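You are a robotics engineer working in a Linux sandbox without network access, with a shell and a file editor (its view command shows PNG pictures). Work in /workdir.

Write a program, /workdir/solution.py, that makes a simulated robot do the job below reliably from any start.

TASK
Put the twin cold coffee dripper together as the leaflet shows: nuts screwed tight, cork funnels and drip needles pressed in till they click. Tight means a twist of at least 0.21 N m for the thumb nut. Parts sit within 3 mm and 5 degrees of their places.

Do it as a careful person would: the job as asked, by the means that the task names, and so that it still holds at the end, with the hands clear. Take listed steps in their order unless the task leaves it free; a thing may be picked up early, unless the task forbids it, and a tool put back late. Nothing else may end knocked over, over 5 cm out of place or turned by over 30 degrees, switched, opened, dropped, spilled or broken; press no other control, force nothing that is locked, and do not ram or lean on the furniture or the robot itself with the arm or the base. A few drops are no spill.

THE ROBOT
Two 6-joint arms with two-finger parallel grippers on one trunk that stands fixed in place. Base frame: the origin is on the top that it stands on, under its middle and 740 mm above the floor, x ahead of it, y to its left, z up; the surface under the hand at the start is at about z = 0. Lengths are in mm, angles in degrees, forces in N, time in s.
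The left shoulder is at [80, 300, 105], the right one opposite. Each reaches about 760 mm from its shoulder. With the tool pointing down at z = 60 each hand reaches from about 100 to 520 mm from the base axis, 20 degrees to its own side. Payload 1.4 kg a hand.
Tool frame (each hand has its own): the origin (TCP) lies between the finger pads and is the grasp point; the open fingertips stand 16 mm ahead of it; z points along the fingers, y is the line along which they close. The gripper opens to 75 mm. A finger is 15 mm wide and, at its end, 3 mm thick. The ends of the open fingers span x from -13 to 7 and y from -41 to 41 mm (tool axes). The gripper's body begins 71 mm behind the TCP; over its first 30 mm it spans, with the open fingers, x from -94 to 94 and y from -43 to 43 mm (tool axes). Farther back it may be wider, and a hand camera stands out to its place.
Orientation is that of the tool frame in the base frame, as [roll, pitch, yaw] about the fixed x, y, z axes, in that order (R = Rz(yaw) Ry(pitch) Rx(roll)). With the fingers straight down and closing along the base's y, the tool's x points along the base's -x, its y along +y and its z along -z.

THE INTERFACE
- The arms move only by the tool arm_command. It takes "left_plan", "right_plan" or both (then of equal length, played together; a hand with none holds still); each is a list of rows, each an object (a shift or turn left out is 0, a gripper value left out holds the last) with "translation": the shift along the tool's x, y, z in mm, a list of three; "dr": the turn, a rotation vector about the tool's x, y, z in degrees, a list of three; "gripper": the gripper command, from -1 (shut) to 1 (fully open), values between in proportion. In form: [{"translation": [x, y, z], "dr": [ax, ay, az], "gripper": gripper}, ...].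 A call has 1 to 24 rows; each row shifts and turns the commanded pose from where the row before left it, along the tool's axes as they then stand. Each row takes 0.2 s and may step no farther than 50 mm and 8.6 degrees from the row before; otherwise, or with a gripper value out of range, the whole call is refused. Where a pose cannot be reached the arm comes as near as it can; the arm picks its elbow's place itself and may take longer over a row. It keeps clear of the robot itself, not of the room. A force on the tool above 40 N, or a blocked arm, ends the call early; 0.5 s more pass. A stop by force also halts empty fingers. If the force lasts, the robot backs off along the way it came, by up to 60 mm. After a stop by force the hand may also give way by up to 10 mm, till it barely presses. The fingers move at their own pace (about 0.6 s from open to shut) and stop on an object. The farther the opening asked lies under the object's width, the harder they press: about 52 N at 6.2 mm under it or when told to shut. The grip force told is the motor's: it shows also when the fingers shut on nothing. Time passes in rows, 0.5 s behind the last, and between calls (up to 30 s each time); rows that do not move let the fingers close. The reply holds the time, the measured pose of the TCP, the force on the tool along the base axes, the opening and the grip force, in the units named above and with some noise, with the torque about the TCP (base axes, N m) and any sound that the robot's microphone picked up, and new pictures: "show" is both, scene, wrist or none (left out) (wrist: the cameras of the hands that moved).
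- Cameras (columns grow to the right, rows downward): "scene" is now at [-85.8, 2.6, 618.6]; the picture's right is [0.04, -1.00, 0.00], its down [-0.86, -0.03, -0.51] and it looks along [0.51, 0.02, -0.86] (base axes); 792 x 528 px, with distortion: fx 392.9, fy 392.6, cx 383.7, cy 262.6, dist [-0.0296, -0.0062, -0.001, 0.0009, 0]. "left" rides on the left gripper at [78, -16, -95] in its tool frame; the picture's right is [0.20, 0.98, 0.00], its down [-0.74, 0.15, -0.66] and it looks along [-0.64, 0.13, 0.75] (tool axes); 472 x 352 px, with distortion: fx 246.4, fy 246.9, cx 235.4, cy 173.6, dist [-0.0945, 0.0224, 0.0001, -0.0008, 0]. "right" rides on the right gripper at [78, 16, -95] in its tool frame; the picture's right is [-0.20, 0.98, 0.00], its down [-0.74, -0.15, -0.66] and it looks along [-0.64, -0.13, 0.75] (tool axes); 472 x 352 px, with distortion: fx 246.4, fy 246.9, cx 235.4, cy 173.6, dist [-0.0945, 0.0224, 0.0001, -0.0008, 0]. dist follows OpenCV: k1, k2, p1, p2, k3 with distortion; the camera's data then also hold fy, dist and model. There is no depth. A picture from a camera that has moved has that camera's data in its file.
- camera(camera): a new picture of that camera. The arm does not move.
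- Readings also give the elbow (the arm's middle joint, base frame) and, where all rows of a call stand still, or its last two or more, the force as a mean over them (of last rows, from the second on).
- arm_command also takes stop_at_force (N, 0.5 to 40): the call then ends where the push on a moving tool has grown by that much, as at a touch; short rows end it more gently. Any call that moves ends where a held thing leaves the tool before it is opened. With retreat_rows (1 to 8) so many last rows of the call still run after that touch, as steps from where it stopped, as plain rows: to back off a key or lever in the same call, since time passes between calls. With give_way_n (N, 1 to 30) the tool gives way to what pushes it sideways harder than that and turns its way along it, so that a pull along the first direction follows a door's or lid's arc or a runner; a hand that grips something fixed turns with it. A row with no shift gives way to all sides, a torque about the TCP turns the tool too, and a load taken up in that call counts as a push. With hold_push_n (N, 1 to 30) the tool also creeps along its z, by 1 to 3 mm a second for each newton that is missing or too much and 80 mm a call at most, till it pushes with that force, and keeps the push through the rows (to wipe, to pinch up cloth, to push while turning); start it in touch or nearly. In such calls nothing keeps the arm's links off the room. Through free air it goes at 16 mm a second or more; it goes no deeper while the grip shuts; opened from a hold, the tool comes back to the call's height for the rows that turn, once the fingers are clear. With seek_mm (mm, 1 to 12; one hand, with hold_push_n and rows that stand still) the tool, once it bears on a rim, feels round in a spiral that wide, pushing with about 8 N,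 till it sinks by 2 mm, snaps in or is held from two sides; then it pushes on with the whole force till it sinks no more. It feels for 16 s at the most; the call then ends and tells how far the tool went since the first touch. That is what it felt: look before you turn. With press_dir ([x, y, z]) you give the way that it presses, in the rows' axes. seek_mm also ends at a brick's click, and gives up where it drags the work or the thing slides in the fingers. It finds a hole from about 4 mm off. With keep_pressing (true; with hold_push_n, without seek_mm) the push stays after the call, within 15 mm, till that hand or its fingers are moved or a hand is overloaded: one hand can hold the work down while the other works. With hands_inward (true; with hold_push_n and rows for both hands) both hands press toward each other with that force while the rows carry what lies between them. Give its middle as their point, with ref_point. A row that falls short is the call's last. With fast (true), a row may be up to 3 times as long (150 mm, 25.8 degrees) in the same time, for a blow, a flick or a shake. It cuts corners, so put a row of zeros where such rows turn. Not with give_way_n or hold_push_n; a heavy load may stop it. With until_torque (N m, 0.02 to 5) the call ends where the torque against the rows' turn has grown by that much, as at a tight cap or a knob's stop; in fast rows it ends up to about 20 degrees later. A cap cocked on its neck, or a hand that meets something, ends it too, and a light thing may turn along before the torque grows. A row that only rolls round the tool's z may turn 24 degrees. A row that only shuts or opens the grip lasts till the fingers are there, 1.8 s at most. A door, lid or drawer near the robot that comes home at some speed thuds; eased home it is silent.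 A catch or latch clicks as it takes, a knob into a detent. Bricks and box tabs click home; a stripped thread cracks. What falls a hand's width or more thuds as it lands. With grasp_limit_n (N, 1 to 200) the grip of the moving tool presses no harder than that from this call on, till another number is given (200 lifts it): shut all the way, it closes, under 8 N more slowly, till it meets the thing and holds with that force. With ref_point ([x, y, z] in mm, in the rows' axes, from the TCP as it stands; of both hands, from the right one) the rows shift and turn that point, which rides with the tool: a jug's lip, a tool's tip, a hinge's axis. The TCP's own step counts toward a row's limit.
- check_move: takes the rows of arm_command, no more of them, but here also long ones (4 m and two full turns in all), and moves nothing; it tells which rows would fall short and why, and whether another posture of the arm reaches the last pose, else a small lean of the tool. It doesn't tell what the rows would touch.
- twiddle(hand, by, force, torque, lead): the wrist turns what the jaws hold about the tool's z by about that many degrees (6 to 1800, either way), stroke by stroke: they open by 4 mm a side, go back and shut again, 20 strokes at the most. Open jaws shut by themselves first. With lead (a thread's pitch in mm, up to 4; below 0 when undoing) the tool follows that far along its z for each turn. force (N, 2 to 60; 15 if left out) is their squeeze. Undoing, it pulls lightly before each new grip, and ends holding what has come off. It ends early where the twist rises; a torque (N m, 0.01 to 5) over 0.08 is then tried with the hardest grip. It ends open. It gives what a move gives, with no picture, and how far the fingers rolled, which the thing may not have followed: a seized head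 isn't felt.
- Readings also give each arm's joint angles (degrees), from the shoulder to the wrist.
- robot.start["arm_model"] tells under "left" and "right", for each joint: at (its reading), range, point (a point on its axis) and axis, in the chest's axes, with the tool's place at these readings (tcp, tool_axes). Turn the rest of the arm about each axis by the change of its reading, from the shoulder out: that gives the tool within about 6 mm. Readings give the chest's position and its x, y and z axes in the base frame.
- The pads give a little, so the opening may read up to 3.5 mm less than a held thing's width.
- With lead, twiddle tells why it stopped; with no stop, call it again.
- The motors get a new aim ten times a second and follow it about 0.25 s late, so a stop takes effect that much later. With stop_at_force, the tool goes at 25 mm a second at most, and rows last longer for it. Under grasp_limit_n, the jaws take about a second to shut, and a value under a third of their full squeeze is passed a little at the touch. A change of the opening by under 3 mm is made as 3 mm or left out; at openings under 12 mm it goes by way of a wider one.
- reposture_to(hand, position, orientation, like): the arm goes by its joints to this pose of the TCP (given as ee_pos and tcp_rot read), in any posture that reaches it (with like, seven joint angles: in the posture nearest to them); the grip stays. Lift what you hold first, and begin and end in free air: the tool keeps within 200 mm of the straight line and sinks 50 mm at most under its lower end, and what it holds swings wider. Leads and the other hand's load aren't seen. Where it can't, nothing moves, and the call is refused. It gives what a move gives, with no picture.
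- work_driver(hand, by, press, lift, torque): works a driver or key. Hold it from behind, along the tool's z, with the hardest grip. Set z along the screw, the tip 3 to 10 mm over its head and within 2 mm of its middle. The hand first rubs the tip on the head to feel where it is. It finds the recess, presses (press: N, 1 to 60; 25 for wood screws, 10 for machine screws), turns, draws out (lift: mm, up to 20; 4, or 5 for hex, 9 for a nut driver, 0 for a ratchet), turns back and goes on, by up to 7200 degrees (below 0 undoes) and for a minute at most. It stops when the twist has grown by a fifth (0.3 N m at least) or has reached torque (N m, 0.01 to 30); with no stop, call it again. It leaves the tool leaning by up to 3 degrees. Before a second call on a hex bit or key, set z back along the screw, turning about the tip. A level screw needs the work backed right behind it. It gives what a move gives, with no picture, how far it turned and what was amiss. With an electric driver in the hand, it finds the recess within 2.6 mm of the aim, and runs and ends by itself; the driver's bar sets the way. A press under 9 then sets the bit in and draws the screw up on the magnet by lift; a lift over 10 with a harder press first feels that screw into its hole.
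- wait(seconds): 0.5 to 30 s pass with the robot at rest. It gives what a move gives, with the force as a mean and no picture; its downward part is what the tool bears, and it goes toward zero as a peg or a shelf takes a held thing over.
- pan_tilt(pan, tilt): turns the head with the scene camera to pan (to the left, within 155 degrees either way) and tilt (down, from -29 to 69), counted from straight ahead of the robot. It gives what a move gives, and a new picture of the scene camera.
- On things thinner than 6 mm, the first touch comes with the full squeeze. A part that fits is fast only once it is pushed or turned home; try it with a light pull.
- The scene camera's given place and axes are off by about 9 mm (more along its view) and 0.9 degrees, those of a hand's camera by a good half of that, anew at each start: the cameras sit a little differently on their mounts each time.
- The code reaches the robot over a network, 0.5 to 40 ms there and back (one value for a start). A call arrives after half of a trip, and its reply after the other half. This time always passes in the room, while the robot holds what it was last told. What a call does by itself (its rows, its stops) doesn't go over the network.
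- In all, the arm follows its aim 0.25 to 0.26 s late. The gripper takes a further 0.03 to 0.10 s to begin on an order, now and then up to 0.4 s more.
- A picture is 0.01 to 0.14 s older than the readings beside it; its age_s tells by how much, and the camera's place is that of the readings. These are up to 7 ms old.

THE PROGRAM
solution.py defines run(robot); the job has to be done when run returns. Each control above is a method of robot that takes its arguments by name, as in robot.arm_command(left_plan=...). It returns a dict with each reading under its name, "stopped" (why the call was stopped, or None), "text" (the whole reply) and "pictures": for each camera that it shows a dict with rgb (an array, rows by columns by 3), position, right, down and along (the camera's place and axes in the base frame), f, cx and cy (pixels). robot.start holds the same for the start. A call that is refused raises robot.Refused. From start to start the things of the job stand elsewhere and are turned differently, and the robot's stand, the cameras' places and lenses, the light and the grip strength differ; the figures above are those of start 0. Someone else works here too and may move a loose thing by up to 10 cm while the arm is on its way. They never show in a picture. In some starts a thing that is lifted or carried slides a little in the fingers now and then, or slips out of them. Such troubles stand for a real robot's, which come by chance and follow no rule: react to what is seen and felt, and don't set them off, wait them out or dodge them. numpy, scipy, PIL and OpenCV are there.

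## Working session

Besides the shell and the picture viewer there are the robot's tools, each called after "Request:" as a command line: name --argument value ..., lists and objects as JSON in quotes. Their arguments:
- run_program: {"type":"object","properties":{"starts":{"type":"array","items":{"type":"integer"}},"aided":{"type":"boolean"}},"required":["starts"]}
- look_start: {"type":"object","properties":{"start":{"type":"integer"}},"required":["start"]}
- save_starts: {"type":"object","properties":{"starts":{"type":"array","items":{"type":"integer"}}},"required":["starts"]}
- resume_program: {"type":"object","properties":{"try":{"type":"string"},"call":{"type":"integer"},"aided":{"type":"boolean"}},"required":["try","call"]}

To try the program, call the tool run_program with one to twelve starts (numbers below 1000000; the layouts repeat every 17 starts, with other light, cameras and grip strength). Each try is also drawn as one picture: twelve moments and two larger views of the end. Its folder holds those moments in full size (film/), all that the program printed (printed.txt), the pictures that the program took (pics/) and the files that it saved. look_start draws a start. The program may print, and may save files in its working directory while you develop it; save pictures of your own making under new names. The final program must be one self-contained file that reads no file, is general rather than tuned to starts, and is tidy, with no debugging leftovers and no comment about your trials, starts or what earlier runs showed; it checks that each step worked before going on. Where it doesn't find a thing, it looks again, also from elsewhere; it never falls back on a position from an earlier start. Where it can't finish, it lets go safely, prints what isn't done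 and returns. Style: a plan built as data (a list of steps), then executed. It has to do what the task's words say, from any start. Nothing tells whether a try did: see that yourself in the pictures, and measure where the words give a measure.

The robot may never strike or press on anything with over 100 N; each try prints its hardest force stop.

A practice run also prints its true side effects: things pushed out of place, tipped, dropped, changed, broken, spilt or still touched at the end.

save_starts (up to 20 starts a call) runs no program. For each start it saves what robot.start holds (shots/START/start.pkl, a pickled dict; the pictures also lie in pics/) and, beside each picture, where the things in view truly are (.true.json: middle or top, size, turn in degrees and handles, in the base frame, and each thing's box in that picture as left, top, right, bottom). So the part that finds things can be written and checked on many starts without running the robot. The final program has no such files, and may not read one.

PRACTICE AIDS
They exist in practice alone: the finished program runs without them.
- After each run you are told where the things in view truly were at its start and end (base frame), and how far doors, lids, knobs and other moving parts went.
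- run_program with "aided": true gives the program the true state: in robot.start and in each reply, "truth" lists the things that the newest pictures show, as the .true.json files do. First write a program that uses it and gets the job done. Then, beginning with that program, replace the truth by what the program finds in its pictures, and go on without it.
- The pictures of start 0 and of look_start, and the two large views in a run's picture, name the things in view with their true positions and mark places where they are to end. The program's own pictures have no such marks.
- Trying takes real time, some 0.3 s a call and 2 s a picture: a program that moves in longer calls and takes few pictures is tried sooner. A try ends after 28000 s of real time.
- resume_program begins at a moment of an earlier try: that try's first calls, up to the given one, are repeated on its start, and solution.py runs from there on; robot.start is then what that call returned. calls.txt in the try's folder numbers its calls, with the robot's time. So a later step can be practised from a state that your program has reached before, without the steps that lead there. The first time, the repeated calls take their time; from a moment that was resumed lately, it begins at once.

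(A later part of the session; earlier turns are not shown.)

```bash
cd /workdir && wc -l src/* dev/*.py
```

```text
   139 src/a_geometry.py
   156 src/b_shapes.py
   220 src/c_vision.py
   316 src/d_arm.py
    90 src/e_finding.py
   133 src/f_survey.py
   113 dev/ba.py
    10 dev/ba1.py
    20 dev/ba2.py
    26 dev/ba3.py
    28 dev/ba4.py
    28 dev/ba5.py
     4 dev/build.py
    12 dev/data.py
    23 dev/e1.py
    14 dev/e2.py
    22 dev/e3.py
    21 dev/e4.py
    17 dev/e5.py
    20 dev/e6.py
     8 dev/e7.py
    35 dev/e8.py
   154 dev/exp_lib.py
    60 dev/fing.py
    26 dev/harness.py
    23 dev/ik.py
    28 dev/kin.py
    17 dev/lib.py
    12 dev/mont.py
    12 dev/plot.py
    23 dev/probe_base.py
    73 dev/probe_lib.py
    30 dev/t1.py
    40 dev/t2.py
    27 dev/t3.py
    36 dev/t4.py
    40 dev/vis.py
  2056 total
```

```bash
cd /workdir && cat src/a_geometry.py src/b_shapes.py
```

```text
from dataclasses import dataclass, replace

import cv2
import numpy as np
from scipy.optimize import least_squares
from scipy.spatial.transform import Rotation

# ---------------------------------------------------------------------------
# Poses: 4 x 4 matrices, lengths in mm, angles in degrees
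# ---------------------------------------------------------------------------
X, Y, Z = 0, 1, 2
UP = np.array([0.0, 0.0, 1.0])
norm = np.linalg.norm
inv = np.linalg.inv


def turn(axis, angle):
    """Rotation about a coordinate axis; an array of angles gives a stack of poses."""
    angle = np.radians(angle)
    pose = np.zeros(np.shape(angle) + (4, 4))
    i, j = (axis + 1) % 3, (axis + 2) % 3
    pose[..., axis, axis] = pose[..., 3, 3] = 1
    pose[..., i, i] = pose[..., j, j] = np.cos(angle)
    pose[..., j, i] = np.sin(angle)
    pose[..., i, j] = -np.sin(angle)
    return pose


def shift(x=0.0, y=0.0, z=0.0):
    pose = np.eye(4)
    pose[:3, 3] = x, y, z
    return pose


def nudge(step, about=(0.0, 0.0, 0.0)):
    """Motion made of a shift (step[:3]) and a rotation vector (step[3:]) about a point."""
    pose = np.eye(4)
    pose[:3, :3] = cv2.Rodrigues(np.radians(np.asarray(step[3:], float)))[0]
    pose[:3, 3] = step[:3] + (about - pose[:3, :3] @ about)
    return pose


def rotation_vector(pose):
    return Rotation.from_matrix(pose[..., :3, :3]).as_rotvec(degrees=True)


def difference(goal, pose, about):
    """The step for nudge() that takes pose to goal."""
    motion = goal @ inv(pose)
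    return np.r_[apply(motion, about) - about, rotation_vector(motion)]


def apply(pose, points):
    return np.asarray(points, float) @ pose[:3, :3].T + pose[:3, 3]


def blend(start, end, share):
    return nudge(share * difference(end, start, start[:3, 3]), start[:3, 3]) @ start


def standing(x, y, z=0.0, yaw=0.0):
    return shift(x, y, z) @ turn(Z, yaw)


def yaw_of(pose):
    return float(np.degrees(np.arctan2(pose[1, 0], pose[0, 0])))


def heading_of(tool):
    return float(np.degrees(np.arctan2(-tool[0, 1], tool[1, 1])))


def tilt_of(pose):
    return float(np.degrees(np.arccos(np.clip(pose[2, 2], -1, 1))))


def wrap(angle, period=360.0):
    return (angle + period / 2) % period - period / 2


def tool_pose(point, heading, lean):
    """Fingers pointing down, leaning towards the heading, and closing level across it."""
    return shift(*point) @ turn(Z, heading) @ turn(Y, 180.0 - lean)


# ---------------------------------------------------------------------------
# Arm kinematics, in terms of what the motors read
# ---------------------------------------------------------------------------
SIDES = {"left": 1, "right": -1}
JOINT_RANGE = np.array([[-148, 148], [-88, 118], [2, 175], [-88, 88], [-88, 88], [-118, 118]], float)
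JOINT_STIFFNESS = np.radians([80e3, 80e3, 80e3, 10e3, 10e3, 10e3])  # N mm per degree
JOINT_AXES = (Z, Y, Y, Y, X, Z)
LINKS = [shift(60, 0, 0), shift(20, 0, 105.1), shift(0, 0, 264), shift(-60, 0, 245), shift(0, 0, 74), shift()]
WRIST_TO_TCP = shift(44, 0, 166.3)
ARM_SPACING = 300.0


def link_poses(joints, side):
    """Poses of the six links and of the tool; joints may be a stack."""
    pose, poses = shift(y=side * ARM_SPACING), []
    for k, (link, axis) in enumerate(zip(LINKS, JOINT_AXES)):
        pose = pose @ link @ turn(axis, joints[..., k])
        poses.append(pose)
    return poses + [pose @ WRIST_TO_TCP]


def inverse_kinematics(tool, side):
    """Joint angles for a tool pose or a stack of them; NaN where the arm is too short."""
    wrist = (tool @ inv(WRIST_TO_TCP))[..., :3, 3] - [LINKS[0][0, 3], side * ARM_SPACING, 0]
    waist = np.degrees(np.arctan2(wrist[..., 1], wrist[..., 0]))
    rest = turn(Z, -waist) @ tool
    pitch = np.arctan2(rest[..., 0, 2], rest[..., 2, 2]) % (2 * np.pi)
    out = np.hypot(wrist[..., 0], wrist[..., 1]) - LINKS[1][0, 3] - LINKS[4][2, 3] * np.sin(pitch)
    high = wrist[..., 2] - LINKS[1][2, 3] - LINKS[4][2, 3] * np.cos(pitch)
    upper, fore = LINKS[2][2, 3], norm(LINKS[3][:3, 3])
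    cosine = (out ** 2 + high ** 2 - upper ** 2 - fore ** 2) / (2 * upper * fore)
    bend = np.arccos(np.where(np.abs(cosine) <= 1, cosine, np.nan))
    shoulder = np.arctan2(out, high) - np.arctan2(fore * np.sin(bend), upper + fore * np.cos(bend))
    elbow = bend - np.arctan2(LINKS[3][0, 3], LINKS[3][2, 3])
    swing = -np.arcsin(np.clip(rest[..., 1, 2], -1, 1))
    roll = np.arctan2(rest[..., 1, 0], rest[..., 1, 1])
    return np.degrees(np.stack([np.radians(waist), shoulder, elbow, pitch - shoulder - elbow, swing, roll], -1))


def joint_margin(joints):
    """Degrees left to the nearest joint limit; below zero where there is no solution or the wrist is over the arm's foot."""
    margin = np.minimum(joints - JOINT_RANGE[:, 0], JOINT_RANGE[:, 1] - joints).min(-1)
    upper, fore, hand = np.moveaxis(np.radians(np.cumsum(joints[..., 1:4], -1)), -1, 0)
    wrist_out = 20 + 264 * np.sin(upper) + 245 * np.sin(fore) - 60 * np.cos(fore) + 74 * np.sin(hand)
    return np.nan_to_num(np.minimum(margin, (wrist_out - 45) / 3), nan=-99.0)


def weight_torques(joints):
    """Rough torques (N m) that the arm's own weight puts on its joints."""
    upper, fore, hand = np.moveaxis(np.radians(np.cumsum(joints[..., 1:4], -1)), -1, 0)
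    swing = np.radians(joints[..., 4])
    wrist = (0.95 + 0.49 * np.cos(swing)) * np.sin(hand)
    elbow = wrist + 4.66 * np.sin(fore) - 1.39 * np.cos(fore)
    return np.stack([0 * wrist, elbow + 8.16 * np.sin(upper), elbow, wrist, 0.49 * np.sin(swing) * np.cos(hand), 0 * wrist], -1)


# ---------------------------------------------------------------------------
# The shapes of the kit, each in its own frame with z = 0 at its foot
# ---------------------------------------------------------------------------
@dataclass(frozen=True)
class Round:
    """An upright cylinder or tube; a ring where bottom and top are equal."""
    radius: float
    bottom: float
    top: float
    bore: float = 0.0
    y: float = 0.0

    def lines(self, eye, spacing):
        lines = []
        for radius, z in {(self.radius, self.bottom), (self.radius, self.top), (self.bore, self.top)}:
            if radius:
                a = np.linspace(0, 2 * np.pi, max(10, int(2 * np.pi * radius / spacing)), endpoint=False)
                lines.append(np.c_[radius * np.cos(a), self.y + radius * np.sin(a), 0 * a + z, -np.sin(a), np.cos(a), 0 * a])
        towards = np.arctan2(eye[1] - self.y, eye[0])
        half = np.arccos(min(1.0, self.radius / max(1e-6, np.hypot(eye[0], eye[1] - self.y))))
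        for a in (towards - half, towards + half):
            x, y = self.radius * np.cos(a), self.y + self.radius * np.sin(a)
            lines.append(segment((x, y, self.bottom), (x, y, self.top), spacing))
        return lines

    def crossing(self, start, way, inset):
        """Where along start + t * way a ray is within the outline seen from above."""
        flat = start[:, :2] - [0, self.y]
        a, b = (way[:, :2] ** 2).sum(1), (flat * way[:, :2]).sum(1)
        root = np.sqrt(np.maximum(b * b - a * ((flat ** 2).sum(1) - (self.radius - inset) ** 2), 0))
        return (-b - root) / a, (-b + root) / a

    def side_distance(self, points):
        radial = np.hypot(points[..., 0], points[..., 1] - self.y)
        return np.maximum(radial - self.radius, self.bore - radial) if self.bore else radial - self.radius


@dataclass(frozen=True)
class Block:
    """A box given by its half lengths; a rectangle where bottom and top are equal."""
    half_x: float
    half_y: float
    bottom: float
    top: float
    y: float = 0.0

    def lines(self, eye, spacing):
        corners = [(i * self.half_x, self.y + j * self.half_y) for i, j in ((1, 1), (-1, 1), (-1, -1), (1, -1))]
        lines = []
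        for a, b in zip(corners, corners[1:] + corners[:1]):
            lines += [segment((*a, z), (*b, z), spacing) for z in {self.bottom, self.top}]
            lines.append(segment((*a, self.bottom), (*a, self.top), spacing))
        return lines

    def crossing(self, start, way, inset):
        flat, half = start[:, :2] - [0, self.y], np.array([self.half_x, self.half_y]) - inset
        a, b = (-half - flat) / way[:, :2], (half - flat) / way[:, :2]
        return np.minimum(a, b).max(1), np.maximum(a, b).min(1)

    def side_distance(self, points):
        return corner_distance(np.abs(points[..., 0]) - self.half_x, np.abs(points[..., 1] - self.y) - self.half_y)


def segment(start, end, spacing):
    """Points along a straight edge, each followed by the edge's direction."""
    start, way = np.asarray(start, float), np.subtract(end, start)
    count = int(norm(way) / spacing)
    points = start + way * ((np.arange(count) + 0.5) / max(count, 1))[:, None]
    return np.c_[points, np.tile(way / max(norm(way), 1e-9), (count, 1))]


def corner_distance(a, b):
    return np.hypot(np.maximum(a, 0), np.maximum(b, 0)) + np.minimum(np.maximum(a, b), 0)


def both(shape):
    return [shape, replace(shape, y=-shape.y)]


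class Shape:
    """Solids, and marks that only show as edges; surface points outline it for keeping clear."""

    def __init__(self, solids, marks=(), clear=False):
        self.solids, self.marks, self.clear = solids, marks, clear
        self.height = max(solid.top for solid in solids)
        eyes = [np.array([x, y, 0.0]) for x, y in ((1e4, 0), (0, 1e4))]
        points = np.vstack([line[:, :3] for solid in solids for eye in eyes for line in solid.lines(eye, 12)])
        self.surface = points[np.unique(np.round(points / 8), axis=0, return_index=True)[1]]
        self.round = all(isinstance(solid, Round) for solid in solids)
        self.extent = norm(points, axis=1).max() + 12


STATION, POST = 50.0, 115.0  # distances of a flask and of a leg from the middle of the base
SHAPES = {
    "base": Shape([Block(55, 145, 0, 24)], both(Round(28.5, 24, 24, y=STATION)) + both(Block(28.5, 8.5, 24, 24, y=POST))),
    "leg rack": Shape([Block(37, 75, 0, 18)]),
    "needle rack": Shape([Block(15, 45, 0, 24)]),
    "shelf rest": Shape([Block(34, 112, 0, 12)]),
    "flask": Shape([Round(27, 0, 72, 24.5)], clear=True),
    "cork": Shape([Round(28, 7.6, 16), Round(24, 0, 7.6)]),
    "leg": Shape([Block(28, 8, 0, 118), Round(3, 118, 144)]),
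    "shelf": Shape([Block(29, 132, 0, 10)], both(Round(20, 10, 10, y=STATION)) + both(Round(4, 10, 10, y=POST))),
    "nut": Shape([Round(13, 0, 16)], [Round(3.1, 16, 16)]),
    "cup": Shape([Round(27, 18, 68, 24), Round(15, 0, 18)]),
    "filter": Shape([Round(23, 0, 3), Round(2, 3, 46), Round(6, 46, 60)]),
    "tank": Shape([Round(28, 7, 95, 25.5), Round(22.5, 0, 7)], clear=True),
    "needle": Shape([Round(6, 68, 88), Round(3, 0, 68), Round(8, 16, 19)]),
    "lid": Shape([Round(28, 7.5, 16, 8), Round(24, 0, 7.5, 8)]),
}


@dataclass(eq=False)
class Thing:
    kind: str
    pose: np.ndarray
    shape: Shape = None
    loose: bool = True

    def __post_init__(self):
        self.shape = self.shape or SHAPES[self.kind]

    @property
    def foot(self):
        return self.pose[:3, 3]

    def edges(self, eye, spacing):
        """Points on the edges that show from the eye, and the directions of the edges there."""
        local_eye = apply(inv(self.pose), eye)
        lines = np.vstack([line for piece in [*self.shape.solids, *self.shape.marks] for line in piece.lines(local_eye, spacing)])
        points, directions = apply(self.pose, lines[:, :3]), lines[:, 3:] @ self.pose[:3, :3].T
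        shown = ~self.hides(points, eye)
        return points[shown], directions[shown]

    def near_sight(self, points, eye):
        """A quick test of whether the thing could stand between the eye and any of the points."""
        way = points - eye
        share = np.clip(way @ (self.foot - eye) / (way * way).sum(1), 0, 1)
        return norm(eye + way * share[:, None] - self.foot, axis=1).min() < self.shape.extent

    def hides(self, points, eye, inset=0.3):
        start = apply(inv(self.pose), points)
        way = apply(inv(self.pose), eye) - start
        way[np.abs(way) < 1e-9] = 1e-9
        hidden = np.zeros(len(points), bool)
        for solid in self.shape.solids:
            a, b = (solid.bottom + inset - start[:, 2]) / way[:, 2], (solid.top - inset - start[:, 2]) / way[:, 2]
            enter, leave = solid.crossing(start, way, inset)
            hidden |= np.maximum(np.maximum(np.minimum(a, b), enter), 0) < np.minimum(np.minimum(np.maximum(a, b), leave), 1)
        return hidden

    def distance(self, points):
        local = apply(inv(self.pose), points)
        height = local[..., 2]
        return np.min([corner_distance(s.side_distance(local), np.maximum(s.bottom - height, height - s.top)) for s in self.shape.solids], 0)
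```

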